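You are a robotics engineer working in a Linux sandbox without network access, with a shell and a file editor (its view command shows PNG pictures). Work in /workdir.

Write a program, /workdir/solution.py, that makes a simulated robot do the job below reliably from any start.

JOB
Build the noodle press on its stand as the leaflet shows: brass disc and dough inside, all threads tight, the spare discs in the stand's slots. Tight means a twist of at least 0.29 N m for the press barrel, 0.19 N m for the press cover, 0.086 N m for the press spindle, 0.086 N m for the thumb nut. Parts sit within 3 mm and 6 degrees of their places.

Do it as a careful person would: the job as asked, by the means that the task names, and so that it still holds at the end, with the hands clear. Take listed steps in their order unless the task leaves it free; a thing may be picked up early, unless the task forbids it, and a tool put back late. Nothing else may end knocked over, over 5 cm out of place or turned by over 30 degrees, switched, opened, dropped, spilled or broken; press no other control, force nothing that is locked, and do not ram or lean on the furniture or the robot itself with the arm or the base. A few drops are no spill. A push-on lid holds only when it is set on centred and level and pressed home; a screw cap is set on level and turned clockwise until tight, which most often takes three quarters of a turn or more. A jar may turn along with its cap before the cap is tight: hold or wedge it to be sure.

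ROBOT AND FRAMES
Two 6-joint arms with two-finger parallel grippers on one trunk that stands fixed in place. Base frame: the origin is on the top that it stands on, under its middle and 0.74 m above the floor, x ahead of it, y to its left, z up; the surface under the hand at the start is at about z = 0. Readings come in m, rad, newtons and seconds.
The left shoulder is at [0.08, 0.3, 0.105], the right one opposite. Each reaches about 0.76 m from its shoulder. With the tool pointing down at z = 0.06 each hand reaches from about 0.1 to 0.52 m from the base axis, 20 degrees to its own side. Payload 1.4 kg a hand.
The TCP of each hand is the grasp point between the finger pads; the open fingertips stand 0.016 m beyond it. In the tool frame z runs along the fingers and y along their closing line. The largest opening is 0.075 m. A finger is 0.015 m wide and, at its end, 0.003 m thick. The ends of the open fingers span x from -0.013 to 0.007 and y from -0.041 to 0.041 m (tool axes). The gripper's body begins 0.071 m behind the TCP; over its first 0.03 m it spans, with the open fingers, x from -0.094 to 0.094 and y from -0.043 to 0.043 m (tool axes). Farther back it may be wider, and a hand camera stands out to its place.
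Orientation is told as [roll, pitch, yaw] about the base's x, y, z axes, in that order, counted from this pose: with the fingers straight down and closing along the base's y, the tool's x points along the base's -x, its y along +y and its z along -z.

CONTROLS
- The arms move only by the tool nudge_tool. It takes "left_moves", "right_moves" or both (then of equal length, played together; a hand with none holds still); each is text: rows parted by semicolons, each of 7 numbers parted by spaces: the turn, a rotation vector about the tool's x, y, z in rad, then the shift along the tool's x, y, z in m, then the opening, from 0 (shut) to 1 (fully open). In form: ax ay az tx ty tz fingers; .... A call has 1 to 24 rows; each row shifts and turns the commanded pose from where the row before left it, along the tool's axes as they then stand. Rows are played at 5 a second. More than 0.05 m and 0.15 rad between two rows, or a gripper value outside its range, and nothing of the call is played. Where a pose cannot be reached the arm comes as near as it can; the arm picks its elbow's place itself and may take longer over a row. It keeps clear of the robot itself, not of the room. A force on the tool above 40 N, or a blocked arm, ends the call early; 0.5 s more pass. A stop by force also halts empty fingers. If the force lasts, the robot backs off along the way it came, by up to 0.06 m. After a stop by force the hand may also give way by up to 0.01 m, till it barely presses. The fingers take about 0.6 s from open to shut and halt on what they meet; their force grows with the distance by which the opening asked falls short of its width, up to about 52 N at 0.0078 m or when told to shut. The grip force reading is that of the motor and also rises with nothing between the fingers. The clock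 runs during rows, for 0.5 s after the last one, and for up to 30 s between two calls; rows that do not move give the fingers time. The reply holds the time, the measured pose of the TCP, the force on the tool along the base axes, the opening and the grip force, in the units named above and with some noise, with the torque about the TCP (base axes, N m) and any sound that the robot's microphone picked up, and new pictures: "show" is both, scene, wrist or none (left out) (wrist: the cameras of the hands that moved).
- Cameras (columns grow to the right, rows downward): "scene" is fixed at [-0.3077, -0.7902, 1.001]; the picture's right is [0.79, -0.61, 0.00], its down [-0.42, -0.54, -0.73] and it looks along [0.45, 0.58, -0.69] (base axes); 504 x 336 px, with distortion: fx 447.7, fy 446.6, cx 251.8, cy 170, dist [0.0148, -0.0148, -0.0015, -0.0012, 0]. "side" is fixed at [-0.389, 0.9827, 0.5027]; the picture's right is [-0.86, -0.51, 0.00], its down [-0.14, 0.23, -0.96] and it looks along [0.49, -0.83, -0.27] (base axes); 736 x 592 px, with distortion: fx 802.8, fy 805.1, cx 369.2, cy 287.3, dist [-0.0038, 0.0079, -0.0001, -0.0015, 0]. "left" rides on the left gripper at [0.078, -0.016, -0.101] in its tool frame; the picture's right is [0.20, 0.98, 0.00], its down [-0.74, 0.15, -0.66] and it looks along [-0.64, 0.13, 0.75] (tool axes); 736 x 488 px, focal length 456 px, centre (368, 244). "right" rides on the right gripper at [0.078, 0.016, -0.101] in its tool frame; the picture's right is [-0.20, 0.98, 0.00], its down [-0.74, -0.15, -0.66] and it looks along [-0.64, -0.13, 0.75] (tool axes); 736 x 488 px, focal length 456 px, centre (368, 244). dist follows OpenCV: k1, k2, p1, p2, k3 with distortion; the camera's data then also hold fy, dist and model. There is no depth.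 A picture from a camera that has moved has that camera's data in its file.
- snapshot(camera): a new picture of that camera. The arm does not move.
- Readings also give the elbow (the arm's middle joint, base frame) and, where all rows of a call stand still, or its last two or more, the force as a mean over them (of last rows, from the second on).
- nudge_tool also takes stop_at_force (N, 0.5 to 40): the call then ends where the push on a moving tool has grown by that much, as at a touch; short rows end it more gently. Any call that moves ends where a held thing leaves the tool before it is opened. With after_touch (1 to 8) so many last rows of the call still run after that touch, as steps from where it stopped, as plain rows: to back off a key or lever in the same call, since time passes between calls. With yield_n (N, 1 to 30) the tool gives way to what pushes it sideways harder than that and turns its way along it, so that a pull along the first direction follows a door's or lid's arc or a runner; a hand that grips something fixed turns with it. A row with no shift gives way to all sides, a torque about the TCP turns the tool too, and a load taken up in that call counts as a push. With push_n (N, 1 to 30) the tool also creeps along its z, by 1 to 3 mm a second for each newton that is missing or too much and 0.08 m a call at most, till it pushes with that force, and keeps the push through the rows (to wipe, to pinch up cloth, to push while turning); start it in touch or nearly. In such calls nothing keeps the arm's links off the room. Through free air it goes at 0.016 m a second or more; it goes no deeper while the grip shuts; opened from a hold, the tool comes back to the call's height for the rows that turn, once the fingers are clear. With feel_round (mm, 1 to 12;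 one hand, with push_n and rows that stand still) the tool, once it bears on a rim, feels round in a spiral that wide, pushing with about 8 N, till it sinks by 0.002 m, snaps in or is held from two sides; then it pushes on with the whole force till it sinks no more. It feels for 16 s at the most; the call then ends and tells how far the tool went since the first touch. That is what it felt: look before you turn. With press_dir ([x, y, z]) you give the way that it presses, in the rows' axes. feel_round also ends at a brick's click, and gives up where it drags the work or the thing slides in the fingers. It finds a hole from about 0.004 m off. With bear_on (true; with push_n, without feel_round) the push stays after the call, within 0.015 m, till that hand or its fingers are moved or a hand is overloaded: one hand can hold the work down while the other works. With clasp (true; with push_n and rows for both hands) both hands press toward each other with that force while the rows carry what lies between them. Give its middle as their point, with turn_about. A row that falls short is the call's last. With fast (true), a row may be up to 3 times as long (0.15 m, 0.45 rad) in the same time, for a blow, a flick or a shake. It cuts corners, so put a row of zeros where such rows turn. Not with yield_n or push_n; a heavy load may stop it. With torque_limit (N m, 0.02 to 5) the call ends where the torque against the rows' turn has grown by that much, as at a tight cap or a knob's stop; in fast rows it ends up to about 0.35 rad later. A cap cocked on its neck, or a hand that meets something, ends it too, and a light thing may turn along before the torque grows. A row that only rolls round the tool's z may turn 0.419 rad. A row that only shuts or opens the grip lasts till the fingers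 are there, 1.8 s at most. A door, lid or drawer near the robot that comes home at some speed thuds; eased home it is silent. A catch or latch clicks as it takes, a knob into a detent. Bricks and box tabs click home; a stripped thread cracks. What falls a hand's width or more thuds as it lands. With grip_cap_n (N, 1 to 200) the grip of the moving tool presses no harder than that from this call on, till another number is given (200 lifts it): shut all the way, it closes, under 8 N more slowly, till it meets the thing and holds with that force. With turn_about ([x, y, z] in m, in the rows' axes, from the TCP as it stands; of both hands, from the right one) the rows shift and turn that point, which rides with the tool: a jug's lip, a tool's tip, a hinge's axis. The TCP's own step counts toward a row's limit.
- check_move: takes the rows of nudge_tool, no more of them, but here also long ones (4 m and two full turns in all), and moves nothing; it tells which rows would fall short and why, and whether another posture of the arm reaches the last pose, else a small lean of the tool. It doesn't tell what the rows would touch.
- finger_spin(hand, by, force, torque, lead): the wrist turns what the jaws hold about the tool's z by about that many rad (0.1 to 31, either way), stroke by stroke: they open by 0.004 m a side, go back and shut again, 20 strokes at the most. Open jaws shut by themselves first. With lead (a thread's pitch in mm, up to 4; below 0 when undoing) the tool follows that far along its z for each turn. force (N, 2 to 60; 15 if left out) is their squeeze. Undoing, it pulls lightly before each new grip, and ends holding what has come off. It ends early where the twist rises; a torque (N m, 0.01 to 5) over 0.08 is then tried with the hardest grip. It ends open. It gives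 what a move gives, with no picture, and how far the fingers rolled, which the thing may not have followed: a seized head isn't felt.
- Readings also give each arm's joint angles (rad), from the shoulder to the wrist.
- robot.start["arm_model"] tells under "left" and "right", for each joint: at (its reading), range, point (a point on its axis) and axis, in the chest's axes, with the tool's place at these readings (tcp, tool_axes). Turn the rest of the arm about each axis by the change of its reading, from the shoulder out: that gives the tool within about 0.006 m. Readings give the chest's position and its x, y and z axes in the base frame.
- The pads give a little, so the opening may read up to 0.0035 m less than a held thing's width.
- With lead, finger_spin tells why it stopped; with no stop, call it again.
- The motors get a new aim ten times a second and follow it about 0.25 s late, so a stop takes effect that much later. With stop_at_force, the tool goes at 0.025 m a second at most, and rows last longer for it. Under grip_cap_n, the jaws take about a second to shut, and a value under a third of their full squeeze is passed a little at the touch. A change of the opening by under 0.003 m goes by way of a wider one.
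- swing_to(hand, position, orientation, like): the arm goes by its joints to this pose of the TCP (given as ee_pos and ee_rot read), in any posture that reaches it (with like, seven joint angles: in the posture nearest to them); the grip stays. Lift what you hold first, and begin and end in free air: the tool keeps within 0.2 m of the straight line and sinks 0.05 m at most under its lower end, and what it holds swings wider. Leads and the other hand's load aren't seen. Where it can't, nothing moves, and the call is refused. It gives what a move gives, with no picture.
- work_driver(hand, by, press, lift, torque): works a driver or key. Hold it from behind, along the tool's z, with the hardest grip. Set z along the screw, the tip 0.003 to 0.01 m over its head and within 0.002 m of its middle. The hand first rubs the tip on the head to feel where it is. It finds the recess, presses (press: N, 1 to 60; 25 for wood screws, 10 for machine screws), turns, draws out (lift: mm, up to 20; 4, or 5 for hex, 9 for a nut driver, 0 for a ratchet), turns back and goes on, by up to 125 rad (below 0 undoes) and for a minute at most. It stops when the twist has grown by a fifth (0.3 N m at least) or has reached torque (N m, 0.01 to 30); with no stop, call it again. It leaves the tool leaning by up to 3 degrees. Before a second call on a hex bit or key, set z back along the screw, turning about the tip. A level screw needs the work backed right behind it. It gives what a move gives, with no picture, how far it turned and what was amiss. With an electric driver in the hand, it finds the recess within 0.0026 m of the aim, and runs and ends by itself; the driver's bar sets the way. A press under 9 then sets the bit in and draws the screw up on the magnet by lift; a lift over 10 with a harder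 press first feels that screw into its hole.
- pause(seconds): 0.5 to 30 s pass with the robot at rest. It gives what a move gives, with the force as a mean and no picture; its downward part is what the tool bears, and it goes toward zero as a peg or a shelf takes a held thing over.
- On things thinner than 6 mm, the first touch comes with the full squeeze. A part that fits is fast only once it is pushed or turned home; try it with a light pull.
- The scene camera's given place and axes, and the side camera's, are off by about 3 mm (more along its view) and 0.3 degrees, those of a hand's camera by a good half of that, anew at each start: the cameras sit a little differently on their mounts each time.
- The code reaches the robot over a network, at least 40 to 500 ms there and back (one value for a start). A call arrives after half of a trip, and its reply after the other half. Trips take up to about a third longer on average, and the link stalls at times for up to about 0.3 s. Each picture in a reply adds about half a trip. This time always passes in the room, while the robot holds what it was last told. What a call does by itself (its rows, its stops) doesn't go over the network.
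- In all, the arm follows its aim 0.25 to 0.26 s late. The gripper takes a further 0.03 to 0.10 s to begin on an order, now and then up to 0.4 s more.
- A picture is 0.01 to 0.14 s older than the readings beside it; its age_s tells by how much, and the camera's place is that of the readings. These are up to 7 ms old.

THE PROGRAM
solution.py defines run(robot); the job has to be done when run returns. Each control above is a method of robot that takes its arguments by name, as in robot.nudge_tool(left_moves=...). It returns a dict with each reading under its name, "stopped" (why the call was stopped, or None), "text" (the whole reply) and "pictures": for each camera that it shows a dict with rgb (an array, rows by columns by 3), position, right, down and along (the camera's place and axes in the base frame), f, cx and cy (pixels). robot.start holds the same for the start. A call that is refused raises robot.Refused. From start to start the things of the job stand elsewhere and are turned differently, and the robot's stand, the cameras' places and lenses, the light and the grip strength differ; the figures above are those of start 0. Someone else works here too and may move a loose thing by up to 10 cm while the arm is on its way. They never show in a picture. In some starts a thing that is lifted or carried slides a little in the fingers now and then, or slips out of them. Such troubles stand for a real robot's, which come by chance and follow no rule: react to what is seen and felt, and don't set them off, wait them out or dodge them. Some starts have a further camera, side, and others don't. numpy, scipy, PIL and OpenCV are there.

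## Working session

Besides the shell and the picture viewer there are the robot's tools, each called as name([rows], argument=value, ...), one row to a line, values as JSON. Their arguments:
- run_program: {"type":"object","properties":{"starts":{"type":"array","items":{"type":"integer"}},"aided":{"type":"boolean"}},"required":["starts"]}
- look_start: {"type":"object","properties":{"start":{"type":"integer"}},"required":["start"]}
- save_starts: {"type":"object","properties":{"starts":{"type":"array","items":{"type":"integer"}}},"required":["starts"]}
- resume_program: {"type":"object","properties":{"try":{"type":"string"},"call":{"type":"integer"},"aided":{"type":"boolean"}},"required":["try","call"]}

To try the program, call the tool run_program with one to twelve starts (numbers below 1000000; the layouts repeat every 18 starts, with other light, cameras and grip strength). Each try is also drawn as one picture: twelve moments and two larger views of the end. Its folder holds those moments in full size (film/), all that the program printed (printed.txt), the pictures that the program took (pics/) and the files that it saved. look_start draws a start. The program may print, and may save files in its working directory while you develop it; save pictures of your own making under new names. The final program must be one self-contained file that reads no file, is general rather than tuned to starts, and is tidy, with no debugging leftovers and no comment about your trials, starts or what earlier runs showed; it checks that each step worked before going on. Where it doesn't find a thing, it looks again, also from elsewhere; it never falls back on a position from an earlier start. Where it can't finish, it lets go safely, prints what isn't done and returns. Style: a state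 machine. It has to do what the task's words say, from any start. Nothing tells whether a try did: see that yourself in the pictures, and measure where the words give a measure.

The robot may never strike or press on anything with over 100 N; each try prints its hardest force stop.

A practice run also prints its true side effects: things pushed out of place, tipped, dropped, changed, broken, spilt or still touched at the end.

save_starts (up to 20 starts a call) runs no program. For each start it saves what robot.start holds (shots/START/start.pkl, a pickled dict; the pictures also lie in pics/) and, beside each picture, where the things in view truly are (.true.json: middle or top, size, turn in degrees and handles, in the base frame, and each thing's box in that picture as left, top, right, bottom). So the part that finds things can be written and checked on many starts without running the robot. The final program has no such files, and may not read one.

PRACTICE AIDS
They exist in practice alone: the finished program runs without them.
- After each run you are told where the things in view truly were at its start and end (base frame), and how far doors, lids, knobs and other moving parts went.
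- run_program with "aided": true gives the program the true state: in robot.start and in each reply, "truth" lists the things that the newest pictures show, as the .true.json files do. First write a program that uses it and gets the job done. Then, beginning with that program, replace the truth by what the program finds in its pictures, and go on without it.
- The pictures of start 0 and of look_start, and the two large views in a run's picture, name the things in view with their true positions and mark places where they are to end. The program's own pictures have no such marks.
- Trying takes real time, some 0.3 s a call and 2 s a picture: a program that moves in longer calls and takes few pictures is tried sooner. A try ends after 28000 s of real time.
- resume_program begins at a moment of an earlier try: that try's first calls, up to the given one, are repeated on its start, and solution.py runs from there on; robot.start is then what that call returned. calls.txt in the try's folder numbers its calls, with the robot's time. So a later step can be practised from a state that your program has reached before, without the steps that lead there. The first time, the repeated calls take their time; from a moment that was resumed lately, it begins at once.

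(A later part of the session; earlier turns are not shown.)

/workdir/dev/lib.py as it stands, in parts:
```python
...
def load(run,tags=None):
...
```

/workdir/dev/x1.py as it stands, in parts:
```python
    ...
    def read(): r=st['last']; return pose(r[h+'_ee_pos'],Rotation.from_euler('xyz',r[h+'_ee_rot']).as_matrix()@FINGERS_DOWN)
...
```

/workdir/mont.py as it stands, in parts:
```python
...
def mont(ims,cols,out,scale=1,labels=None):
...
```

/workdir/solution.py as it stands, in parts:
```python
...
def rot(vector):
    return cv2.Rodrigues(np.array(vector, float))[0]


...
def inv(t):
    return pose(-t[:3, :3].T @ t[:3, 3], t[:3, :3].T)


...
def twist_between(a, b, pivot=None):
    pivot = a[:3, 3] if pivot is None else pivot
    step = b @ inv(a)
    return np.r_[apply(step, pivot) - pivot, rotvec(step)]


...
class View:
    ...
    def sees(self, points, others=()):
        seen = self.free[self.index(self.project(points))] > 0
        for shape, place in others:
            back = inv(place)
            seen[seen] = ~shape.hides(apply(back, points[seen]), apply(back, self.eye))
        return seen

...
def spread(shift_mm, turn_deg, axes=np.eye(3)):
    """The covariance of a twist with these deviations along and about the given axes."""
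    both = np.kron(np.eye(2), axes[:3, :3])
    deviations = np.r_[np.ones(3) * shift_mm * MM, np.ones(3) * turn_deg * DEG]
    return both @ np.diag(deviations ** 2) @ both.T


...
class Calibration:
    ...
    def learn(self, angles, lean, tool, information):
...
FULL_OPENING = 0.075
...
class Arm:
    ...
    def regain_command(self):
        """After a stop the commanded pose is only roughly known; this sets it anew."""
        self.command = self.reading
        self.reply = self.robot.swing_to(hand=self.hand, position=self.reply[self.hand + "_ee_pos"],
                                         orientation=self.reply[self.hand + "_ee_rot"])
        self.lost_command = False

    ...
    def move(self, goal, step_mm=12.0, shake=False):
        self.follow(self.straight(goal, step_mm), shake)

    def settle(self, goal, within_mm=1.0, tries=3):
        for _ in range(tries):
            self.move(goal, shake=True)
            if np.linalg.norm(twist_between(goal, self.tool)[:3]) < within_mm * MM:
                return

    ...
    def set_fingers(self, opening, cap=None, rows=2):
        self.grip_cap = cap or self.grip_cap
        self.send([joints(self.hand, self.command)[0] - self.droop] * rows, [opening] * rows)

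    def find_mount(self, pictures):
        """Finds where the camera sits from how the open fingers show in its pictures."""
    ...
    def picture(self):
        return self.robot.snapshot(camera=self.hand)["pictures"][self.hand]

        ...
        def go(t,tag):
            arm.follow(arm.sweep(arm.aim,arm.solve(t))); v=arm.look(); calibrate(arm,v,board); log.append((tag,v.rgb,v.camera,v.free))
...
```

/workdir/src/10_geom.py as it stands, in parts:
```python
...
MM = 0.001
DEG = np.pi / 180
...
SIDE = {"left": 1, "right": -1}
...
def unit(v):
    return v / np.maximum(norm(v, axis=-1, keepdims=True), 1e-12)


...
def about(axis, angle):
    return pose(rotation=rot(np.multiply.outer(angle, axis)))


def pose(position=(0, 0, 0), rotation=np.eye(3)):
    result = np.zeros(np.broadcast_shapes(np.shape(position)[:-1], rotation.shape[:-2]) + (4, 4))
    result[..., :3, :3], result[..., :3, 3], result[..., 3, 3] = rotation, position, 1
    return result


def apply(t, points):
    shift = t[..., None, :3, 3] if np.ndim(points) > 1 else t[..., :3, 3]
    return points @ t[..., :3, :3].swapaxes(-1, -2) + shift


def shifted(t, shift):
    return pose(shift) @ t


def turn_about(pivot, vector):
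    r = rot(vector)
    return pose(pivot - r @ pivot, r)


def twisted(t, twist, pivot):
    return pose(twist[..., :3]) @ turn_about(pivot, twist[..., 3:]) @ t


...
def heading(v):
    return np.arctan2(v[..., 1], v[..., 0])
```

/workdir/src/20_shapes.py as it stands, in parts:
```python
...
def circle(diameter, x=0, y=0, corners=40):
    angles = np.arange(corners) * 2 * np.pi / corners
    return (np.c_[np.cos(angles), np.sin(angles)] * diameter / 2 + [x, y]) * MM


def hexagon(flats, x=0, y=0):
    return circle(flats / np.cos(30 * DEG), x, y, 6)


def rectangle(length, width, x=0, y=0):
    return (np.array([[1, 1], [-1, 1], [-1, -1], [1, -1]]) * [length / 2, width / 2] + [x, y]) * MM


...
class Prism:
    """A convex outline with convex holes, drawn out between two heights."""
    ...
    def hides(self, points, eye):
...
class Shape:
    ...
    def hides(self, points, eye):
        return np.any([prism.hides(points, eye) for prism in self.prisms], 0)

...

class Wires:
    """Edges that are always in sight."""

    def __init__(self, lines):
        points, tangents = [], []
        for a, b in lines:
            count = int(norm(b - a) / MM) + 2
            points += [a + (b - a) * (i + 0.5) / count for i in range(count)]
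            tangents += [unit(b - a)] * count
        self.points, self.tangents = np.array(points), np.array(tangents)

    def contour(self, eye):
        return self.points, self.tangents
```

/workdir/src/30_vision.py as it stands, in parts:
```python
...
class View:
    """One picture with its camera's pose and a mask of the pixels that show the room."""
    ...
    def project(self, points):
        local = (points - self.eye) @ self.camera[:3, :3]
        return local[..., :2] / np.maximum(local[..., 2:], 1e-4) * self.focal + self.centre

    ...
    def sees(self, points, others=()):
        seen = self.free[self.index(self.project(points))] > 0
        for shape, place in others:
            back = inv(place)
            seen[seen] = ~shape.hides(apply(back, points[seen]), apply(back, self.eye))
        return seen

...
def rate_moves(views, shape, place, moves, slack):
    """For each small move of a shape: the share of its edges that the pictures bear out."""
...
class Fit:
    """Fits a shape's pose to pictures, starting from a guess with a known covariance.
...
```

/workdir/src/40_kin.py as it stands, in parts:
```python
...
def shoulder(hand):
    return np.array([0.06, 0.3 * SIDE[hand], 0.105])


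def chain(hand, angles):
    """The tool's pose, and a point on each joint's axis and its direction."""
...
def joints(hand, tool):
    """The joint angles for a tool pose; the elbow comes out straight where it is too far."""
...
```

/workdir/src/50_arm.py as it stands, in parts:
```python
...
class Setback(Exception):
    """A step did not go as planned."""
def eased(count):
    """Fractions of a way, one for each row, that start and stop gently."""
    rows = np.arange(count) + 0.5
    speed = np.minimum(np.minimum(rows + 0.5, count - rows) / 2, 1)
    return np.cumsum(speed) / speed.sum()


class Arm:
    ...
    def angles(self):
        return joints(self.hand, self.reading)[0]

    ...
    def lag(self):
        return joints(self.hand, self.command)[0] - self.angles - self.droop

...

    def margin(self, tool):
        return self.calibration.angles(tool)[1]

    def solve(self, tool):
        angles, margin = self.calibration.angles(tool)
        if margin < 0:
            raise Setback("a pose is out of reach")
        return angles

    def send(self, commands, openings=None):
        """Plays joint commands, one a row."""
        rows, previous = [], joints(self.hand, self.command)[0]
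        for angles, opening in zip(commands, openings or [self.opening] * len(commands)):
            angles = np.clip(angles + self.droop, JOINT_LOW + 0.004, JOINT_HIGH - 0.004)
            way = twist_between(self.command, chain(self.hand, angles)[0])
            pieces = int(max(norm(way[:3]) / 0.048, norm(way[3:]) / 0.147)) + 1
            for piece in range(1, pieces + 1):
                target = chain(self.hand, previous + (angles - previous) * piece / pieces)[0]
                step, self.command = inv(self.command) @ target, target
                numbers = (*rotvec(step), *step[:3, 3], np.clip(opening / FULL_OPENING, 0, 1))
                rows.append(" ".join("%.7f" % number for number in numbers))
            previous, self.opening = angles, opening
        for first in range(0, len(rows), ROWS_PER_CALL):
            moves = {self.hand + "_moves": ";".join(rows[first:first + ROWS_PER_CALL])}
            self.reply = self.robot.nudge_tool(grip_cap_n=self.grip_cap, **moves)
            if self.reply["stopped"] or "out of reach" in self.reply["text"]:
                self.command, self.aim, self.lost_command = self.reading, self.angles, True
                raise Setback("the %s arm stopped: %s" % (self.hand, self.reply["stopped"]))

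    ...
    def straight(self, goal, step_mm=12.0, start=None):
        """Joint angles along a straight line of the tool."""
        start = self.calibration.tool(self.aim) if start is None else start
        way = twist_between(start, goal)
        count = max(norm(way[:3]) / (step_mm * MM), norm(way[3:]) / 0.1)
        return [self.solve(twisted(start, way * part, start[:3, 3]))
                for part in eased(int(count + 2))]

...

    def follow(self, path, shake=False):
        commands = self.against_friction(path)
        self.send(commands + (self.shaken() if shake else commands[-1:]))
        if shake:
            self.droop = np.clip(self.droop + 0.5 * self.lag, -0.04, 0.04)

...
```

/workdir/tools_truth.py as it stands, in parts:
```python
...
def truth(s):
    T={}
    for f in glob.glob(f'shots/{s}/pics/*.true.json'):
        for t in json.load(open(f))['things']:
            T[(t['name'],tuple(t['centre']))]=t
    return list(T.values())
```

```bash
cd /workdir && rm -f .gitignore && cat > src/25_parts.py <<'E'
# ---------------------------------------------------------------------------------------------
# The things of the job
# ---------------------------------------------------------------------------------------------

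RING, BRASS, BARREL, DOUGH = "six-sided ring", "brass disc", "press barrel", "dough roll"
PISTON, COVER, SPINDLE = "piston", "press cover", "press spindle"
HANDLE, NUT = "cross handle", "thumb nut"
STEEL, COPPER, BLACK = SPARES = "steel disc", "copper disc", "black disc"

# The board with what is fixed to it. Its frame lies on the table under its middle.
SOCKET = np.array([40, 25, 38]) * MM
SLOT_Y = {STEEL: -42, COPPER: -72, BLACK: -102}
BOARD = Shape(
    Prism(rectangle(259.6, 599.4), 1.5, 11.7, bevel=2, spacing=10),
    Prism(rectangle(110.2, 205.5, 40.1, -20), 13.4, 38, bevel=4.4, spacing=4),
    Prism(circle(76.25, 40, 25), 38, 44.4, [hexagon(57.35, 40, 25)], spacing=3),
    Prism(rectangle(53.7, 88, 39.9, -72), 38, 48.7,
          [rectangle(41, 7.2, 39.9, y) for y in SLOT_Y.values()], spacing=4),
    Prism(rectangle(53.7, 88.6, -89.8, 0), 12, 23.1, spacing=5),
    Prism(circle(27.6, 85, -255), 12, 40, [circle(12.9, 85, -255, 20)], spacing=4))

# What the hands keep away from: the table, the room that the leaflet and the platter take up
# beside the board, and the camera's pole between the arms.
TABLE = Shape(Prism(rectangle(3000, 3000), -100, 0, spacing=3000))
LEAFLET = Shape(Prism(rectangle(100, 540, 50, 45), -20, 280, spacing=600))
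LEAFLET_ON_BOARD = pose(0.155 * X) @ about(Y, 27 * DEG)
PLATTER = Shape(Prism(rectangle(254, 170, 110, 510), 0, 13, spacing=300),
                Prism(rectangle(215, 130, 110, 510), 13, 42, spacing=300))
POLE = Shape(Prism(circle(110), 0, 45, spacing=500), Prism(circle(70), 45, 250, spacing=500))

PAD = np.array([0, 0, 10]) * MM  # the point between the finger pads that takes a part's axis


def side_grips(width, low, high, pitches, cost=0.0):
    """Grips across a part's axis, the fingertips down to low or, from the other end, to high.

    Each is the tool's pose in the part's frame, the width and how much it is disliked.
    """
    grips = []
    for pitch in np.array(pitches) * DEG:
        beyond = 6 * abs(np.cos(pitch)) + 7 * abs(np.sin(pitch))
        height = low + beyond if np.cos(pitch) >= 0 else high - beyond
        tool = pose(height * MM * Z) @ about(Y, np.pi - pitch) @ pose(-PAD)
        grips.append((tool, width * MM, cost + 0.6 * abs(np.sin(pitch - 0.1))))
    return grips


class Kind:
    """A part's shape, the grips on it, its squeeze in N and the turns that leave it the same."""

    def __init__(self, shape, grips, squeeze, turns=24, reversible=False):
        self.shape, self.grips, self.squeeze = shape, grips, squeeze
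        self.height = max(prism.high for prism in shape.prisms)
        self.middle = self.height / 2 * Z
        self.symmetries = about(Z, np.arange(turns) * 2 * np.pi / turns)
        if reversible:
            over = turn_about(self.middle, np.pi * X)
            self.symmetries = np.concatenate([self.symmetries, self.symmetries @ over])
        points, chosen = shape.rows[:, :3], [0]
        for _ in range(19):
            chosen.append(norm(points[:, None] - points[chosen], axis=2).min(1).argmax())
        self.corners = points[chosen]


SLANTS = [-45, -30, -15, 0, 8, 15, 22, 30, 37, 45]
OVERTURNED = [135, 150, 165, 180, 195, 210, 225]
DISC = Shape(Prism(circle(46.2), 0, 2))
FACE_GRIP = (pose([0, 0.011, 0.001]) @ about(X, np.pi / 2) @ pose(-PAD), 2 * MM, 0.0)
KINDS = {
    RING: Kind(Shape(Prism(hexagon(55.8), 0, 16, [circle(48)]),
                     Prism(circle(51), 0, 3.5, [circle(37.9)])),
               side_grips(56, 7.5, 14, SLANTS + OVERTURNED), 30, turns=6),
    BRASS: Kind(DISC, side_grips(46, -1.5, 0, [0, 5, 10, 15]), 15, reversible=True),
    BARREL: Kind(Shape(Prism(circle(46.5), 0, 85, [circle(42)])),
                 side_grips(47, 58, 0, SLANTS + [52, 60, -52]), 45, reversible=True),
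    DOUGH: Kind(Shape(Prism(circle(38), 0, 56, bevel=6)),
                side_grips(38, 36, 0, SLANTS + [52, 60, -52]), 4, reversible=True),
    PISTON: Kind(Shape(Prism(circle(39.1), 1.5, 11.5), Prism(circle(12.4), 11.5, 24)),
                 side_grips(12, 13.5, 0, SLANTS) + side_grips(39, 2, 10, OVERTURNED), 20),
    COVER: Kind(Shape(Prism(circle(56), 0, 16, bevel=0.6),
                      Prism(circle(21.1), 16, 25.7, [circle(12)], bevel=0.5, spacing=1)),
                side_grips(56, 3, 14, SLANTS + OVERTURNED), 40),
    SPINDLE: Kind(Shape(Prism(circle(9.7), 0, 71), Prism(circle(24.3), 71, 83),
                        Prism(rectangle(8.4, 8.4), 83, 93, spacing=1),
                        Prism(circle(6.1, corners=16), 93, 103, bevel=1, spacing=1)),
                  side_grips(24, 68, 0, SLANTS), 40),
    HANDLE: Kind(Shape(Prism(rectangle(109.8, 20.1), 0, 10.1, [rectangle(10.2, 10.2)], bevel=3.8)),
                 side_grips(20, 1, 0, SLANTS), 30, turns=2, reversible=True),
    NUT: Kind(Shape(Prism(circle(25.8), 0, 13.5, bevel=0.5),
                    Prism(circle(17), 13.5, 18, rims=(False, False), spacing=20)),
              side_grips(26, 2, 12, SLANTS + OVERTURNED), 30),
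    **{name: Kind(DISC, [FACE_GRIP], 15, reversible=True) for name in SPARES}}


E
python3 - <<'E'
p='/workdir/src/20_shapes.py'; s=open(p).read()
s=s.replace('''class Wires:''','''class Group:
    """Several shapes, each at its place, that count as one."""

    def __init__(self, members):
        self.members = members

    def contour(self, eye):
        found = []
        for index, (shape, place) in enumerate(self.members):
            points, tangents = shape.contour(apply(inv(place), eye))
            points, tangents = apply(place, points), tangents @ place[:3, :3].T
            seen = ~hidden(points, eye, self.members[:index] + self.members[index + 1:])
            found.append((points[seen], tangents[seen]))
        return [np.vstack(column) for column in zip(*found)]


def hidden(points, eye, things):
    """Which points lie behind any of these pairs of a shape and its place."""
    behind = np.zeros(len(points), bool)
    for shape, place in things:
        back = inv(place)
        behind[~behind] = shape.hides(apply(back, points[~behind]), apply(back, eye))
    return behind


class Wires:''')
open(p,'w').write(s)
p='/workdir/src/30_vision.py'; s=open(p).read()
s=s.replace('''        for shape, place in others:
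            back = inv(place)
            seen[seen] = ~shape.hides(apply(back, points[seen]), apply(back, self.eye))
''','''        seen[seen] = ~hidden(points[seen], self.eye, others)
''')
s+='''def search(views, shape, guess, covariance, pivot, others=(), slack=5, count=3000):
    """Like a Fit, for a guess that may be too far off: it starts from the best of many moves."""
    twists = np.random.default_rng(0).multivariate_normal(np.zeros(6), covariance, count)
    moves = twisted(np.eye(4), twists, pivot)
    best = np.argsort(-rate_moves(views, shape, guess, moves, slack))[:4]
    fits = [Fit(views, shape, guess, 3 * covariance, (2 * slack + 2, slack + 2, 4, 2), others,
                pivot, start) for start in (guess, *(moves[best] @ guess))]
    return max(fits, key=lambda fit: fit.score * fit.count / (fit.count + 20))


'''
open(p,'w').write(s)
E
cat > src/45_room.py <<'E'
# ---------------------------------------------------------------------------------------------
# What stands where, and the room that an arm takes up
# ---------------------------------------------------------------------------------------------

class Room:
    def __init__(self, board):
        self.board = board
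        self.places = {}
        self.mounted = []

    def thing(self, name):
        return KINDS[name].shape, self.places[name]

    def middle(self, name):
        return apply(self.places[name], KINDS[name].middle)

    def things(self, without=()):
        return [(BOARD, self.board)] + [self.thing(name) for name in self.places
                                        if name not in without]

    def landmarks(self):
        return Group([(BOARD, self.board)] + [self.thing(name) for name in self.mounted])

    def loose(self):
        return self.things(self.mounted)[1:]

    def obstacles(self, without=()):
        return self.things(without) + [(TABLE, np.eye(4)), (POLE, np.eye(4)), (PLATTER, self.board),
                                       (LEAFLET, self.board @ LEAFLET_ON_BOARD)]


# Balls (x, y, z, radius) in the tool frame that cover a shut finger, and the rest of a right hand.
FINGER_BALLS = MM * np.array([
    [5, 1.5, 14.5, 1.5], [-6.5, 1.5, 14.5, 1.5], [5, 2.2, 5, 2.5], [4.5, 3, -5, 3.3],
    [4, 4, -15, 4.5], [2, 7, -28, 7.5], [0, 10, -42, 11], [-2, 13, -57, 16], [-13, 2, 6, 2.5],
    [-20, 3, -4, 3.3], [-7, 3, -4, 3.3], [-28, 4, -15, 4.5], [-11, 4, -15, 4.5], [-38, 6, -28, 7],
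    [-18, 7, -30, 8], [-52, 8, -42, 9], [-26, 10, -43, 11], [-70, 11, -53, 13], [-88, 12, -61, 15],
    [-25, 13, -59, 15], [-48, 13, -59, 15]])
HAND_BALLS = MM * np.array(
    [[x, y, -80, 17] for x in (-10, -44, -78) for y in (-32, 0, 32)]
    + [[10, 8, -118, 12], [35, 11, -116, 12], [60, 14, -113, 12], [86, 17, -110, 23],
       [-44, 0, -105, 38], [-80, 0, -100, 19], [-44, 0, -140, 37], [-44, 0, -175, 39]])
# The arm's balls: the two wrist motors, the forearm, and last the upper arm and the foot.
LINK_RADII = MM * np.array([44, 44, 42, 50, 60, 62, 48, 44, 44, 50, 52])
UPRIGHT_LINKS = 5


def ball_gaps(centres, radii, other_centres, other_radii):
    apart = norm(centres[..., :, None, :] - other_centres[..., None, :, :], axis=-1)
    return (apart - radii[:, None] - other_radii).min((-1, -2))


E
python3 - <<'E'
p='/workdir/src/50_arm.py'; s=open(p).read()
s=s.replace('joints(self.hand, self.reading)[0]','joints(self.hand, self.reading)').replace('joints(self.hand, self.command)[0]','joints(self.hand, self.command)')
a=s.index('    def margin(self, tool)'); b=s.index('    def send')
s=s[:a]+'''    def solve(self, tool):
        angles = self.calibration.angles(tool)
        if self.calibration.margin(angles).min() < 0:
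            raise Setback("a pose is out of reach")
        return angles

'''+s[b:]
a=s.index('        return [self.solve(twisted(start'); b=s.index('    def follow')
s=s[:a]+'''        return self.solve(twisted(start, np.outer(eased(int(count + 2)), way), start[:3, 3]))

    def paced(self, corners):
        """Joint angles, a row apart at travelling speed, along straight lines of the joints."""
        fine = np.vstack([np.linspace(a, b, 8) for a, b in zip(corners, corners[1:])])
        tools = chain(self.hand, fine)[0]
        shifts = norm(np.diff(tools[:, :3, 3], axis=0), axis=1)
        turns = norm(np.diff(tools[:, :3, :3], axis=0), axis=(1, 2)) / np.sqrt(2)
        rows = np.r_[0, np.cumsum(np.maximum(shifts / 0.04, turns / 0.135) + 1e-6)]
        marks = eased(int(rows[-1] + 2.5)) * rows[-1]
        return np.transpose([np.interp(marks, rows, column) for column in fine.T])

'''+s[b:]
open(p,'w').write(s)
E
cat > src/55_hand.py <<'E'
class Worker(Arm):
    """An arm that knows the room, the other arm and what it holds, and keeps clear of them."""

    def __init__(self, robot, hand, room):
        super().__init__(robot, hand)
        self.room, self.other = room, None
        self.load, self.held = None, None

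    def balls(self, angles, opening=None):
        opening = max(self.opening, self.width) if opening is None else opening
        finger = FINGER_BALLS + [0, opening / 2, 0, 0]
        local = np.vstack([finger, finger * [1, -1, 1, 1], HAND_BALLS * [1, -SIDE[self.hand], 1, 1]])
        if self.load:
            corners = apply(self.held, KINDS[self.load].corners)
            local = np.vstack([np.c_[corners, np.zeros(len(corners))], local])
        _, points, axes = chain(self.hand, angles + self.calibration.values[:6])
        links = [points[4] + 0.06 * axes[4], *np.linspace(points[3], points[2], 5)[:-1],
                 *np.linspace(points[2], points[1], 5), points[0] * [1, 1, 0.25]]
        centres = apply(self.calibration.tool(angles), local[:, :3])
        return np.concatenate([centres, np.stack(links, -2)], -2), np.r_[local[:, 3], LINK_RADII]

    def gaps(self, angles, opening=None, without=(), alone=False):
        """How far the arm stays from each obstacle; if alone, its load and the other arm aside."""
        centres, radii = self.balls(angles, opening)
        if alone and self.load:
            count = len(KINDS[self.load].corners)
            centres, radii = centres[..., count:, :], radii[count:]
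        free, free_radii = centres[..., :-UPRIGHT_LINKS, :], radii[:-UPRIGHT_LINKS]
        gaps = [(shape.distance(apply(inv(place), free)) - free_radii).min(-1)
                for shape, place in self.room.obstacles(without)]
        gaps.append(ball_gaps(centres[..., :-len(LINK_RADII), :], radii[:-len(LINK_RADII)],
                              centres[..., -UPRIGHT_LINKS:, :], radii[-UPRIGHT_LINKS:]))
        if not alone:
            gaps.append(ball_gaps(free, free_radii, *self.other.balls(self.other.aim)) - 15 * MM)
        return np.stack(gaps, -1)

    def dislike(self, tools, opening=None, without=(), alone=True):
        """A cost for each tool pose: for joints near their ends and for things near the arm."""
        angles = self.calibration.angles(tools)
        margin = self.calibration.margin(angles)
        cost, able = np.full(margin.shape, np.inf), margin > 0.05
        if able.any():
            gaps = self.gaps(angles[able], opening, without, alone)
            crowding = np.where(gaps > 0, 2 * np.exp(-np.abs(gaps) / (4 * MM)), np.inf).sum(-1)
            cost[able] = (crowding + 3 * np.exp(-margin[able] / 0.08)
                          + 0.15 * norm(angles[able][:, 4:], axis=-1))
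        return cost

    def clear_way(self, path):
        """Whether a path keeps its distance, but for leaving and reaching close quarters."""
        fine = np.vstack([np.linspace(a, b, 2, endpoint=False)
                          for a, b in zip([self.aim, *path], path)] + [path[-1]])
        if self.calibration.margin(path).min() < min(self.calibration.margin(self.aim), 0):
            return False
        gaps, tips = self.gaps(fine), chain(self.hand, fine)[0][:, :3, 3]
        needed = 25 * MM
        for end in (0, -1):
            away = norm(tips - tips[end], axis=1)[:, None]
            needed = np.minimum(needed, gaps[end] - 0.3 * np.abs(gaps[end]) - MM + 0.15 * away)
        return (gaps > needed).all()

    def travel(self, tool):
        """Goes to a pose by the shortest of some ways, over and round things, that is clear."""
        goal = self.solve(tool)
        rng = np.random.default_rng(0)
        ends = [[angles] + [self.raised(angles, height) for height in (0.04, 0.09, 0.15, 0.22)]
                for angles in (self.aim, goal)]
        detours = [(a, b) for a in ends[0] for b in ends[1]]
        wander = [0.25, 0.3, 0.25, 0.2, 0.1, 0.2]
        for ways in (detours, [rng.normal(way, wander) for way in detours * 8]):
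            paths = [self.paced([self.aim, *way, goal]) for way in ways]
            for path in sorted(paths, key=len):
                if self.clear_way(path):
                    return self.follow(path)
        raise Setback("no clear way for the %s arm" % self.hand)

    def raised(self, angles, height):
        """The joint angles with the tool so much higher, tipped outward as far as that needs."""
        tool = shifted(self.calibration.tool(angles), height * Z)
        tips = np.outer(np.arange(0, 1.3, 0.1), [np.sin(angles[0]), -np.cos(angles[0]), 0])
        choices = self.calibration.angles(turn_about(tool[:3, 3], tips) @ tool)
        return choices[np.minimum(self.calibration.margin(choices), 0.15).argmax()]

    def viewpoints(self, point, distances, pitches, yaws=(0,)):
        """Tool poses from which the camera sees a point between the fingertips."""
        eye = self.mount[:3, 3]
        bearing = heading(point - shoulder(self.hand))
        return np.array([pose(point) @ about(Z, bearing + yaw * DEG) @ about(Y, np.pi - pitch * DEG)
                         @ pose(-eye - distance * unit(PAD - eye))
                         for distance in distances for pitch in pitches for yaw in yaws])


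E
cat > dev/h2.py <<'E'
from lib import *
class R: pass
ims=[]
for s in (0,5,8,12,13,15):
    r=R(); r.start=st=pickle.load(open(f'/workdir/shots/{s}/start.pkl','rb'))
    v=View(st['pictures']['side']); h='left' if v.eye[1]>0 else 'right'
    w=Worker(r,h,None); c,rad=w.balls(w.aim)
    m=c[-20:].mean(0); m[0]=0.26;m[2]=0.22; rr=0.3*v.focal[0]/norm(m-v.eye); sc=300/rr
    im=cv2.resize(v.rgb[:,:,::-1].copy(),None,fx=sc,fy=sc,interpolation=cv2.INTER_CUBIC)
    for p,a in zip(c,rad):
        u=(v.project(p)+.5)*sc; cv2.circle(im,(int(u[0]),int(u[1])),int(a*v.focal[0]*sc/((p-v.eye)@v.camera[:3,2])),(0,255,0),1)
    u=(v.project(m)+.5)*sc
    ims.append(cv2.getRectSubPix(im,(600,520),(float(u[0]),float(u[1]))))
mont(ims[1:5],2,'/workdir/v/a.png')
E
cd dev && python3 h2.py
```

```text
(no output)
```

View /workdir/v/a.png

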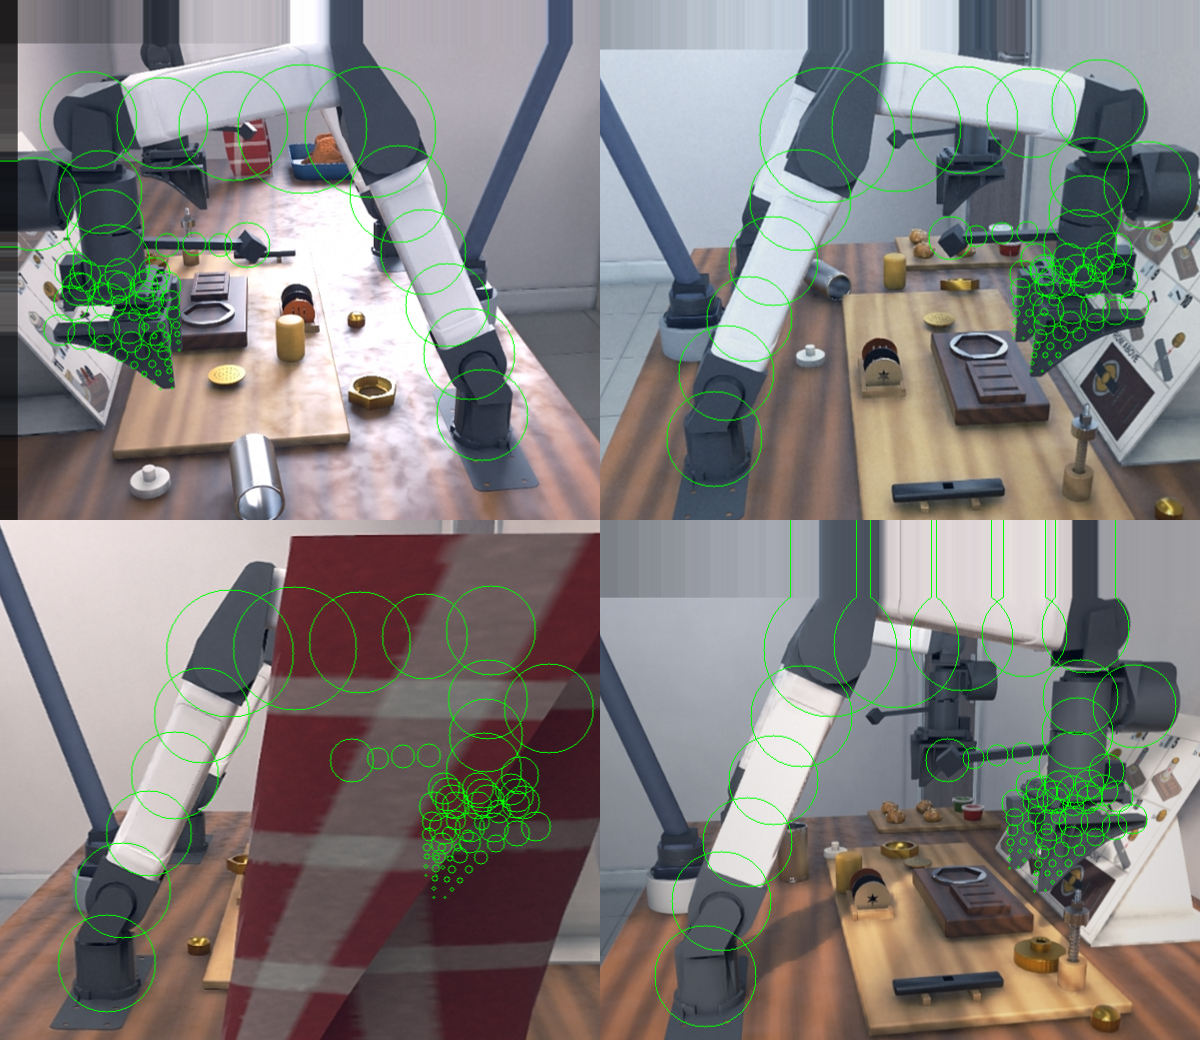

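```bash
cd /workdir && cat > src/70_job.py <<'E'
class Step:
    """A part goes onto its parent. Heights in mm over the parent's foot: where it ends, where it
    starts to go in, and where the fingers let it go. torque is the twist that makes it tight."""

    def __init__(self, name, parent, seat, mouth, let_go=None, torque=0.0):
        self.name, self.parent, self.torque, self.kind = name, parent, torque, KINDS[name]
        self.seat, self.mouth = seat * MM, mouth * MM
        self.let_go = self.seat if let_go is None else let_go * MM

    def base(self, room):
        """The part's pose at height zero."""
        if self.name in SPARES:
            middle = np.array([39.9, SLOT_Y[self.name], 0]) * MM
            return room.board @ pose(middle) @ about(X, np.pi / 2) @ pose(-self.kind.middle)
        return room.places[self.parent] if self.parent else room.board @ pose(SOCKET)

    def targets(self, room, height):
        base = shifted(self.base(room), height * Z)
        return base @ about(Z, np.array([0, np.pi / 2] if self.name == HANDLE else [0]))


STEPS = [
    Step(RING, None, 0, 6.4),
    Step(BRASS, RING, 3.5, 17.5, let_go=18.5),
    Step(BARREL, RING, 5.5, 16, torque=0.29),
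    Step(DOUGH, BARREL, 0, 85, let_go=52),
    Step(PISTON, BARREL, 56, 85, let_go=66),
    Step(COVER, BARREL, 75, 85, torque=0.19),
    Step(SPINDLE, COVER, 10, 25.7, torque=0.086),
    Step(HANDLE, SPINDLE, 83, 103),
    Step(NUT, SPINDLE, 93, 103, torque=0.086),
    *[Step(name, None, 59, 72) for name in SPARES]]


def jaw(width):
    return min(width + 16 * MM, FULL_OPENING)


def stand_off(tools):
    return shifted(tools @ pose(-0.035 * Z), 0.02 * Z)


def lean_of(place):
    return np.arccos(np.clip(place[2, 2], -1, 1))


class Job:
    def __init__(self, robot, board):
        self.robot, self.room = robot, Room(board)
        self.arms = [Worker(robot, hand, self.room) for hand in SIDE]
        self.arms[0].other, self.arms[1].other = self.arms[::-1]

    def look(self, arm):
        """Takes a picture, and learns from the board in it where the hand truly is."""
        view, room = arm.look(), self.room
        doubt, pivot = arm.calibration.doubt(arm.angles, arm.lean), arm.tool[:3, 3]
        others = room.things()[1:] + self.loads()
        if np.sqrt(np.trace(doubt[3:, 3:])) > 0.7 * DEG:
            fit = search([view], BOARD, room.board, 0.6 * doubt, pivot, others, 6, 6000)
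        else:
            fit = Fit([view], BOARD, room.board, 2 * doubt, (5, 3, 2), others, pivot)
        seen = room.board @ inv(fit.place) @ arm.tool
        dbg("cal", arm.hand, fit.score, fit.count, twist_between(arm.tool, seen) / U)
        if fit.score > 0.4 and fit.count > 100:
            arm.calibration.learn(arm.angles, arm.lean, seen, fit.information)
        view.camera = arm.tool @ arm.mount
        return view

    def loads(self):
        return [(KINDS[arm.load].shape, arm.tool @ arm.held) for arm in self.arms if arm.load]

    def watch(self, arm, point):
        tools = arm.viewpoints(point, (0.27, 0.3), (20, 30, 40), (-15, 0, 15))
        arm.opening = FULL_OPENING
        arm.travel(tools[arm.dislike(tools, alone=False).argmin()])

    def rest(self, arm):
        arm.travel(polar(arm.hand, 0.26, -20, 0.2, 25))

    def choose_grasp(self, step):
        kind, place, choices = step.kind, self.room.places[step.name], []
        low, high = (step.targets(self.room, height)[:, None]
                     for height in (step.let_go, step.mouth + 0.02))
        for arm in self.arms:
            for grip, width, cost in kind.grips:
                family, opening = kind.symmetries @ grip, jaw(width)
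                taking = (arm.dislike(place @ family, opening)
                          + 0.5 * arm.dislike(stand_off(place @ family), opening))
                giving = (arm.dislike(low @ family, width + 6 * MM, [step.name])
                          + 0.5 * arm.dislike(high @ family, width + 6 * MM, [step.name]))
                choices.append((cost + taking.min() + giving.min(), arm, family[taking.argmin()], width))
        dbg("choices", np.array([c[0] for c in choices]))
        cost, *choice = min(choices, key=lambda choice: choice[0])
        if cost == np.inf:
            raise Setback("no grip")
        return choice

    def refit(self, name, views, shift_mm, turn_deg):
        room, place = self.room, self.room.places[name]
        fit = search(views, KINDS[name].shape, place, spread(shift_mm, turn_deg),
                     room.middle(name), room.things([name]))
        dbg("refit", name, fit.score, fit.count, twist_between(place, fit.place) / U, fit.place[:3, 3] / MM)
        show("refit", views, [(KINDS[name].shape, fit.place)])
        room.places[name] = fit.place
        return fit

    def pick(self, name, arm, grip, width):
        room = self.room
        arm.opening = jaw(width)
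        arm.grip_cap = KINDS[name].squeeze
        arm.travel(stand_off(room.places[name] @ grip))
        views = [self.look(arm)]
        self.refit(name, views, np.array([3, 3, 0.7]), np.array([0.5, 0.5, 2]))
        arm.move(shifted(room.places[name] @ grip, 4 * MM * Z), 10, shake=True)
        views.append(self.look(arm))
        self.refit(name, views[1:], np.array([1.5, 1.5, 1]), np.array([0.5, 0.5, 1]))
        arm.settle(room.places[name] @ grip)
        dbg("at grip", twist_between(room.places[name] @ grip, arm.tool) / U)
        arm.set_fingers(0, rows=4)
        dbg("width", arm.width / MM, arm.reply[arm.hand + "_grasp_force"])
        arm.load, arm.held = name, inv(arm.tool) @ room.places.pop(name)
        arm.move(shifted(arm.tool, (0.045 if name == SPINDLE else 0.03) * Z), 8)
        self.see_load(arm, self.look(arm))

    def see_load(self, arm, view):
        guess = arm.tool @ arm.held
        fit = search([view], KINDS[arm.load].shape, guess,
                     spread(np.array([1.5, 1, 1.5]), np.array([1, 2, 1]), arm.tool), apply(arm.tool, PAD))
        held = inv(arm.tool) @ fit.place
        dbg("in hand", fit.score, fit.count, twist_between(arm.held, held, PAD) / U, "width", arm.width / MM)
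        show("held", [view], [(KINDS[arm.load].shape, fit.place)])
        arm.held = held

    def sight(self, arm, step):
        """Where the held part is, measured from its parent in the pictures of both hands."""
        room = self.room
        views = [self.look(arm), self.look(arm.other)]
        self.see_load(arm, views[0])
        parent = room.thing(step.parent) if step.parent else (BOARD, room.board)
        mouth = shifted(step.base(room), step.mouth * Z)[:3, 3]
        for view in views:
            fit = Fit([view], *parent, spread(1.2, 0.2), (6, 4, 2),
                      self.loads() + room.things([step.parent])[0 if step.parent else 1:], mouth)
            dbg("  parent", fit.score, fit.count, twist_between(parent[1], fit.place, mouth) / U)
            view.camera = parent[1] @ inv(fit.place) @ view.camera
        guess = arm.tool @ arm.held
        fit = Fit(views, step.kind.shape, guess, spread(1.5, 1), (6, 4, 2), room.things())
        dbg("  sight", fit.score, fit.count, twist_between(guess, fit.place) / U,
            "off", (fit.place[:3, 3] - step.base(room)[:3, 3]) / MM, fit.place[:2, 2] / DEG)
        show("sight", views, [(step.kind.shape, fit.place), parent])
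        return fit.place

    def aim(self, arm, step):
        room, kind = self.room, step.kind
        bases = (step.targets(room, 0)[:, None] @ kind.symmetries).reshape(-1, 4, 4)
        low, high = (shifted(bases, height * Z) @ inv(arm.held) for height in (step.let_go + 2 * MM, step.mouth + 0.02))
        cost = arm.dislike(low, arm.width + 6 * MM) + 0.5 * arm.dislike(high)
        dbg("aim cost", cost.min())
        base = bases[cost.argmin()]
        arm.travel(high[cost.argmin()])
        self.watch(arm.other, base[:3, 3] + step.mouth * Z)
        wanted = shifted(base, (step.mouth + 4 * MM) * Z)
        held = arm.held
        for _ in range(3):
            arm.settle(wanted @ inv(held))
            seen = self.sight(arm, step)
            held = inv(arm.tool) @ seen
            if norm((seen - wanted)[:2, 3]) < 0.7 * MM:
                break
        return base, held

    def insert(self, arm, step, base, held):
        def report(tag):
            p = arm.tool @ held
            dbg(tag, (p - base)[:3, 3] / MM, p[:2, 2] / DEG, "lag", arm.lag * 1e3)
        for height in np.arange(step.mouth, step.let_go - 4.1 * MM, -2 * MM if step.mouth - step.let_go < 0.02 else -6 * MM):
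            arm.move(shifted(base, height * Z) @ inv(held), 2, shake=True)
            report("down %.1f" % (height / MM))
            if (arm.tool @ held - base)[2, 3] > height + 3 * MM:
                break

    def release(self, arm, step, base):
        arm.move(arm.tool)
        arm.set_fingers(min(arm.width + 10 * MM, FULL_OPENING), rows=3)
        arm.load = None
        self.room.places[step.name] = shifted(base, step.seat * Z)
        self.room.mounted.append(step.name)
        arm.move(shifted(arm.tool, 0.02 * Z), 8)
        views = [self.look(arm), self.look(arm.other)]
        self.refit(step.name, views, np.array([1, 1, 3]), 2)


def polar(hand, reach, bearing, height, pitch, yaw=0):
    """A tool pose told from the arm's foot; bearing and yaw count outward, in degrees."""
    return (pose(shoulder(hand) * [1, 1, 0]) @ about(Z, SIDE[hand] * bearing * DEG)
            @ pose([reach, 0, height]) @ about(Z, SIDE[hand] * yaw * DEG)
            @ about(Y, np.pi - pitch * DEG))


E
cat > dev/harness.py <<'E'
# ---- development harness ----
import pickle,base64,zlib,traceback,time,os
np.set_printoptions(precision=2,suppress=True,linewidth=200)
U=np.array([MM]*3+[DEG]*3)
class Proxy:
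    def __init__(s,r,n=0): s.r=r;s.start=r.start;s.Refused=r.Refused;s.n=n;s.t=r.start.get('time',0);s.truth={};s.note(r.start)
    def note(s,x):
        s.t=x.get('time',s.t)
        for t in x.get('truth') or []: s.truth[t['name']]=t
    def __getattr__(s,k):
        f=getattr(s.r,k)
        def g(**a):
            x=f(**a);s.n+=1;s.note(x);s.last=x
            for line in x.get('text','').split('\n'):
                if any(w in line.lower() for w in('sound','heard','stopp','short','reach','clear of')): dbg('  !!',line[:300])
            return x
        return g
P_=None;LOG=[];SHOWN=[0]
def dbg(*a):
    LOG.append('%4d %5.0f '%(P_.n,P_.t)+' '.join('%.2f'%x if isinstance(x,(float,np.floating)) else str(x) for x in a))
    open('log.txt','a').write(LOG[-1]+'\n')
def show(tag,views,items,size=None):
    ims=[]
    sh,pl=items[0]; pts=apply(pl,sh.rows[:,:3]); c=(pts.max(0)+pts.min(0))/2; rad=size or max(norm(pts-c,axis=1).max()*1.5,0.035)
    for v in views[-3:]:
        r=rad*v.focal[0]/norm(c-v.eye); sc=160/r; u=v.project(c)
        M=np.array([[sc,0,160-sc*u[0]],[0,sc,160-sc*u[1]]]); im=cv2.warpAffine(np.ascontiguousarray(v.rgb[:,:,::-1]),M,(320,320),flags=cv2.INTER_CUBIC)
        for k,(s,p) in enumerate(items):
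            q,_=v.contour(s,p); q=q[v.sees(q,items[:k]+items[k+1:])]
            for w in v.project(q)*sc+M[:,2]: cv2.circle(im,(int(round(w[0])),int(round(w[1]))),1,[(0,255,0),(255,0,255),(255,255,0)][k%3],-1)
        im=np.ascontiguousarray(im[::-1,::-1]); cv2.putText(im,'%d %s'%(P_.n,tag),(3,14),0,0.5,(0,0,255),1); ims.append(im)
    SHOWN[0]+=1; cv2.imwrite('d%04d_%03d_%s.jpg'%(P_.n,SHOWN[0],tag),np.hstack(ims))
def checkpoint(job,tag,extra=None):
    job.robot=None
    for a in job.arms: a.robot=None; a.reply={k:v for k,v in a.reply.items() if k!='pictures'}
    def flat(o): return {k:v for k,v in o.__dict__.items() if k not in('room','other','arms','calibration','robot','views','arm','step','eyes')}
    st=dict(n=P_.n,job=flat(job),room=flat(job.room),arms=[(flat(a),flat(a.calibration)) for a in job.arms],extra=extra,truth=P_.truth)
    open('state_%d.pkl'%P_.n,'wb').write(pickle.dumps(st)); dbg('CHECKPOINT',tag)
    job.robot=P_
    for a in job.arms: a.robot=P_
def restore(blob):
    st=pickle.loads(zlib.decompress(base64.b64decode(blob)))
    def mk(c,d): o=c.__new__(c); o.__dict__.update(d); return o
    job=mk(Job,st['job']); job.room=mk(Room,st['room']); job.robot=P_; job.arms=[]; P_.n=st['n']; P_.truth={**st['truth'],**P_.truth}
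    for a,c in st['arms']:
        a=mk(Worker,a); a.calibration=mk(Calibration,c); a.room=job.room; a.robot=P_; job.arms.append(a)
    job.arms[0].other,job.arms[1].other=job.arms[::-1]
    return job,st['extra']
def true_place(name):
    t=P_.truth[name]; k=KINDS[name]
    r=about(X,np.pi/2) if name in SPARES else about(Z,(t['yaw']+(30 if name==RING else 0))*DEG)
    return pose(t['centre'])@r@pose(-k.middle)
def tell(*names):
    for n in names:
        t=P_.truth.get(n)
        if t: dbg('  TRUTH',n,np.array(t['centre'])*1e3,'yaw',t['yaw'],'tilt',t['tilt'],np.array(t['foot_top_z'])*1e3)
def run(robot):
    global P_
    P_=Proxy(robot); t0=time.time()
    try: main(P_)
    except Exception: dbg(traceback.format_exc())
    dbg('real',time.time()-t0,'cpu',time.process_time()); print('\n'.join(LOG[-2:])[-700:])
E
cat > dev/x3.py <<'E'
def begin(robot):
    board=pose(np.array(robot.truth['brass disc']['centre'])*[1,1,0]-[0.01,0.165,0])
    job=Job(robot,board)
    for n in KINDS:
        if n in robot.truth: job.room.places[n]=true_place(n)
    for arm in job.arms:
        arm.move(shifted(arm.tool,[0,0,0.015])); arm.move(polar(arm.hand,0.3,0,0.18,15)); arm.regain_command()
        arm.find_mount([robot.start['pictures'][arm.hand],arm.picture()])
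    for arm in job.arms:
        arm.opening=0
        for a in [(0.22,-35,0.165,0,0),(0.2,-60,0.165,0,0),(0.33,-45,0.16,25,0),(0.33,-65,0.14,0,60),(0.35,-20,0.17,15,-60),(0.26,-20,0.2,25,0)]:
            arm.follow(arm.paced([arm.aim,arm.solve(polar(arm.hand,*a))])); job.look(arm)
    return job
def fetch(job,step):
    for n in KINDS:
        if n not in job.room.mounted: job.room.places[n]=true_place(n)
    arm,grip,width=job.choose_grasp(step); dbg('==',step.name,arm.hand)
    job.rest(arm.other)
    arm.opening=jaw(width); arm.travel(stand_off(job.room.places[step.name]@grip)); P_.snapshot(camera='scene');P_.snapshot(camera=arm.hand)
    if norm(true_place(step.name)[:3,3]-job.room.places[step.name][:3,3])>0.005: dbg('MOVED'); return fetch(job,step)
    job.pick(step.name,arm,grip,width)
    return arm
def main(robot):
    job=begin(robot); checkpoint(job,'surveyed')
    for i,step in enumerate(STEPS[:3]):
        arm=fetch(job,step)
        base,held=job.aim(arm,step); checkpoint(job,'aimed',(i,arm.hand,base,held))
        job.insert(arm,step,base,held); job.sight(arm,step); tell(step.name)
        if step.torque: checkpoint(job,'inserted',(i,arm.hand,base,held)); return
        job.release(arm,step,base); tell(step.name); checkpoint(job,'released')
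E
cat > mk.sh <<'E'
#!/bin/bash
# mk.sh experiment.py [state.pkl]
cd /workdir
cat src/[1-8]*.py dev/harness.py > solution.py
if [ -n "$2" ]; then python3 -c "
import base64,zlib,sys
print('STATE=%r'%base64.b64encode(zlib.compress(open('$2','rb').read())).decode())" >> solution.py; fi
for f in $1; do cat dev/$f.py >> solution.py; done
python3 -m py_compile solution.py
E
chmod +x mk.sh
cat > dev/fake.py <<'E'
# kinematic stand-in for the robot, to catch plain errors before a run
import sys,os,pickle,numpy as np
sys.path.insert(0,'/workdir'); os.chdir('/workdir'); import tools_truth
s=int(sys.argv[1]); st=pickle.load(open(f'shots/{s}/start.pkl','rb')); st['truth']=tools_truth.truth(s)
import solution as S
os.system('rm -rf /tmp/fake; mkdir /tmp/fake'); os.chdir('/tmp/fake')
class R:
    Refused=KeyError; start=st
    def __init__(s):
        s.T={h:S.pose(st[h+'_ee_pos'],S.Rotation.from_euler('xyz',st[h+'_ee_rot']).as_matrix()@S.FINGERS_DOWN) for h in S.SIDE}; s.w={h:.075 for h in S.SIDE}; s.t=0
    def rep(s):
        r=dict(st,text='',stopped=None,time=s.t)
        for h in S.SIDE: r[h+'_ee_pos']=s.T[h][:3,3]; r[h+'_ee_rot']=S.Rotation.from_matrix(s.T[h][:3,:3]@S.FINGERS_DOWN).as_euler('xyz'); r[h+'_grip_width']=s.w[h]
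        return r
    def nudge_tool(s,**a):
        for h in S.SIDE:
            for row in a.get(h+'_moves','').split(';'):
                if row: x=np.array(row.split(),float); s.T[h]=s.T[h]@S.pose(x[3:6],S.rot(x[:3])); s.w[h]=x[6]*.075 if x[6] else max(s.w[h]-0.016*(s.__dict__.get(h,1)>0),0); s.__dict__[h]=x[6]; s.t+=.2
        s.t+=.8; return s.rep()
    def swing_to(s,**a): return s.rep()
    def snapshot(s,camera):
        p=dict(st['pictures'][camera]); p['rgb']=p['rgb']*0+128; s.t+=.4; return dict(pictures={camera:p},text='')
S.run(R())
E
./mk.sh x3 && python3 dev/fake.py 13; grep -v "cal \|parent" /tmp/fake/log.txt | head -70
```

```text
 115   191 CHECKPOINT inserted
 115   191 real 17.29 cpu 18.24
  32    44 CHECKPOINT surveyed
  32    44 choices [ inf 3.45 3.52  inf  inf 2.35 2.13 2.16 2.21 2.37  inf  inf  inf  inf  inf  inf  inf  inf 3.66  inf  inf  inf  inf 2.15 2.17 2.21 2.27  inf  inf  inf  inf  inf  inf  inf]
  32    44 == six-sided ring left
  38    50 refit six-sided ring 0.00 271 [0. 0. 0. 0. 0. 0.] [335. 144.  12.]
  40    54 refit six-sided ring 0.00 274 [0. 0. 0. 0. 0. 0.] [335. 144.  12.]
  41    58 at grip [-0. -0.  0. -0. -0. -0.]
  42    59 width 56.00 0.00
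  44    61 in hand 0.00 240 [-0. -0. -0. -0.  0.  0.] width 56.00
  44    61 aim cost 0.83
  49    70 in hand 0.00 240 [ 0. -0.  0.  0.  0. -0.] width 56.00
  49    70   sight 0.00 516 [ 0.  0.  0. -0. -0.  0.] off [ 0.  -0.  10.4] [-0.  0.]
  49    70 CHECKPOINT aimed
  50    74 down 6.4 [-0.  -0.   6.4] [-0.  0.] lag [ 0.  0.  0. -0.  0.  0.]
  51    77 down 4.4 [ 0.  -0.   4.4] [-0. -0.] lag [ 0. -0.  0. -0. -0. -0.]
  52    80 down 2.4 [ 0.  -0.   2.4] [-0.  0.] lag [ 0. -0. -0.  0. -0.  0.]
  53    83 down 0.4 [0.  0.  0.4] [-0. -0.] lag [-0. -0.  0. -0. -0.  0.]
  54    86 down -1.6 [-0.  -0.  -1.6] [ 0. -0.] lag [ 0.  0.  0. -0. -0. -0.]
  55    89 down -3.6 [-0.   0.  -3.6] [-0. -0.] lag [-0.  0. -0.  0. -0.  0.]
  57    89 in hand 0.00 240 [-0.  0.  0. -0.  0. -0.] width 56.00
  57    89   sight 0.00 383 [ 0.  0.  0.  0.  0. -0.] off [-0.   0.  -3.6] [-0. -0.]
  57    89   TRUTH six-sided ring [335. 144.  20.] yaw -41.00 tilt 0 [12. 28.]
  62    94 refit six-sided ring 0.00 459 [0. 0. 0. 0. 0. 0.] [380. -75.  38.]
  62    94   TRUTH six-sided ring [335. 144.  20.] yaw -41.00 tilt 0 [12. 28.]
  62    94 CHECKPOINT released
  62    94 choices [ inf  inf  inf 2.57 4.11  inf 2.46 2.28]
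  62    94 == brass disc right
  68   103 refit brass disc 0.00 118 [-0. -0. -0. -0.  0. -0.] [350.  65.  20.]
  70   107 refit brass disc 0.00 116 [ 0. -0.  0.  0.  0.  0.] [350.  65.  20.]
  71   111 at grip [ 0.  0. -0. -0.  0. -0.]
  72   112 width 46.00 0.00
  74   114 in hand 0.00 92 [-0. -0.  0. -0.  0. -0.] width 46.00
  74   114 aim cost 0.94
  79   123 in hand 0.00 92 [ 0. -0.  0.  0. -0.  0.] width 46.00
  79   123   sight 0.00 212 [0. 0. 0. 0. 0. 0.] off [-0.   0.  21.5] [-0.  0.]
  79   123 CHECKPOINT aimed
  80   127 down 17.5 [-0.   0.  17.5] [0. 0.] lag [-0.  0. -0.  0.  0.  0.]
  81   130 down 15.5 [ 0.   0.  15.5] [-0.  0.] lag [-0. -0.  0.  0.  0.  0.]
  83   130 in hand 0.00 92 [-0. -0.  0.  0.  0. -0.] width 46.00
  83   130   sight 0.00 212 [ 0.  0.  0.  0. -0. -0.] off [ 0.   0.  15.5] [-0.  0.]
  83   130   TRUTH brass disc [350.  65.  21.] yaw -90.00 tilt 0 [20. 22.]
  88   135 refit brass disc 0.00 76 [ 0.  0.  0.  0.  0. -0.] [380.  -75.   41.5]
  88   135   TRUTH brass disc [350.  65.  21.] yaw -90.00 tilt 0 [20. 22.]
  88   135 CHECKPOINT released
  88   135 choices [1.68 1.8   inf  inf  inf  inf 0.82 0.58 0.71 0.81 0.93 1.14 2.    inf 2.47 1.66  inf 1.03 0.45 0.47 0.55 0.61 0.67 0.73 0.84  inf]
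  88   135 == press barrel right
  94   144 refit press barrel 0.00 240 [0. 0. 0. 0. 0. 0.] [155.   80.    0.5]
  96   149 refit press barrel 0.00 267 [0. 0. 0. 0. 0. 0.] [155.   80.    0.5]
  97   152 at grip [ 0. -0.  0. -0.  0. -0.]
  98   154 width 47.00 0.00
 100   156 in hand 0.00 203 [-0. -0.  0.  0. -0.  0.] width 47.00
 100   156 aim cost 0.08
 105   165 in hand 0.00 203 [-0. -0.  0. -0. -0. -0.] width 47.00
 105   165   sight 0.00 485 [ 0.  0.  0.  0. -0.  0.] off [-0.  0. 20.] [-0. -0.]
 105   165 CHECKPOINT aimed
 106   170 down 16.0 [-0. -0. 16.] [-0. -0.] lag [-0.  0. -0.  0.  0.  0.]
 107   173 down 14.0 [-0. -0. 14.] [-0. -0.] lag [-0.  0. -0.  0.  0.  0.]
 108   176 down 12.0 [-0. -0. 12.] [-0. -0.] lag [ 0.  0. -0. -0. -0. -0.]
 109   179 down 10.0 [-0. -0. 10.] [-0. -0.] lag [ 0.  0. -0.  0. -0. -0.]
 110   182 down 8.0 [-0. -0.  8.] [-0. -0.] lag [ 0.  0. -0.  0. -0. -0.]
 111   185 down 6.0 [-0. -0.  6.] [-0. -0.] lag [ 0.  0. -0.  0. -0. -0.]
 112   188 down 4.0 [ 0. -0.  4.] [ 0. -0.] lag [ 0.  0. -0. -0. -0. -0.]
 113   191 down 2.0 [ 0. -0.  2.] [-0. -0.] lag [ 0.  0.  0. -0. -0. -0.]
 115   191 in hand 0.00 203 [-0. -0. -0.  0.  0.  0.] width 47.00
 115   191   sight 0.00 400 [ 0.  0.  0. -0.  0. -0.] off [ 0. -0.  2.] [-0. -0.]
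 115   191   TRUTH press barrel [155.  80.  43.] yaw -75.00 tilt 0 [ 0. 85.]
 115   191 CHECKPOINT inserted
 115   191 real 17.29 cpu 18.24
```

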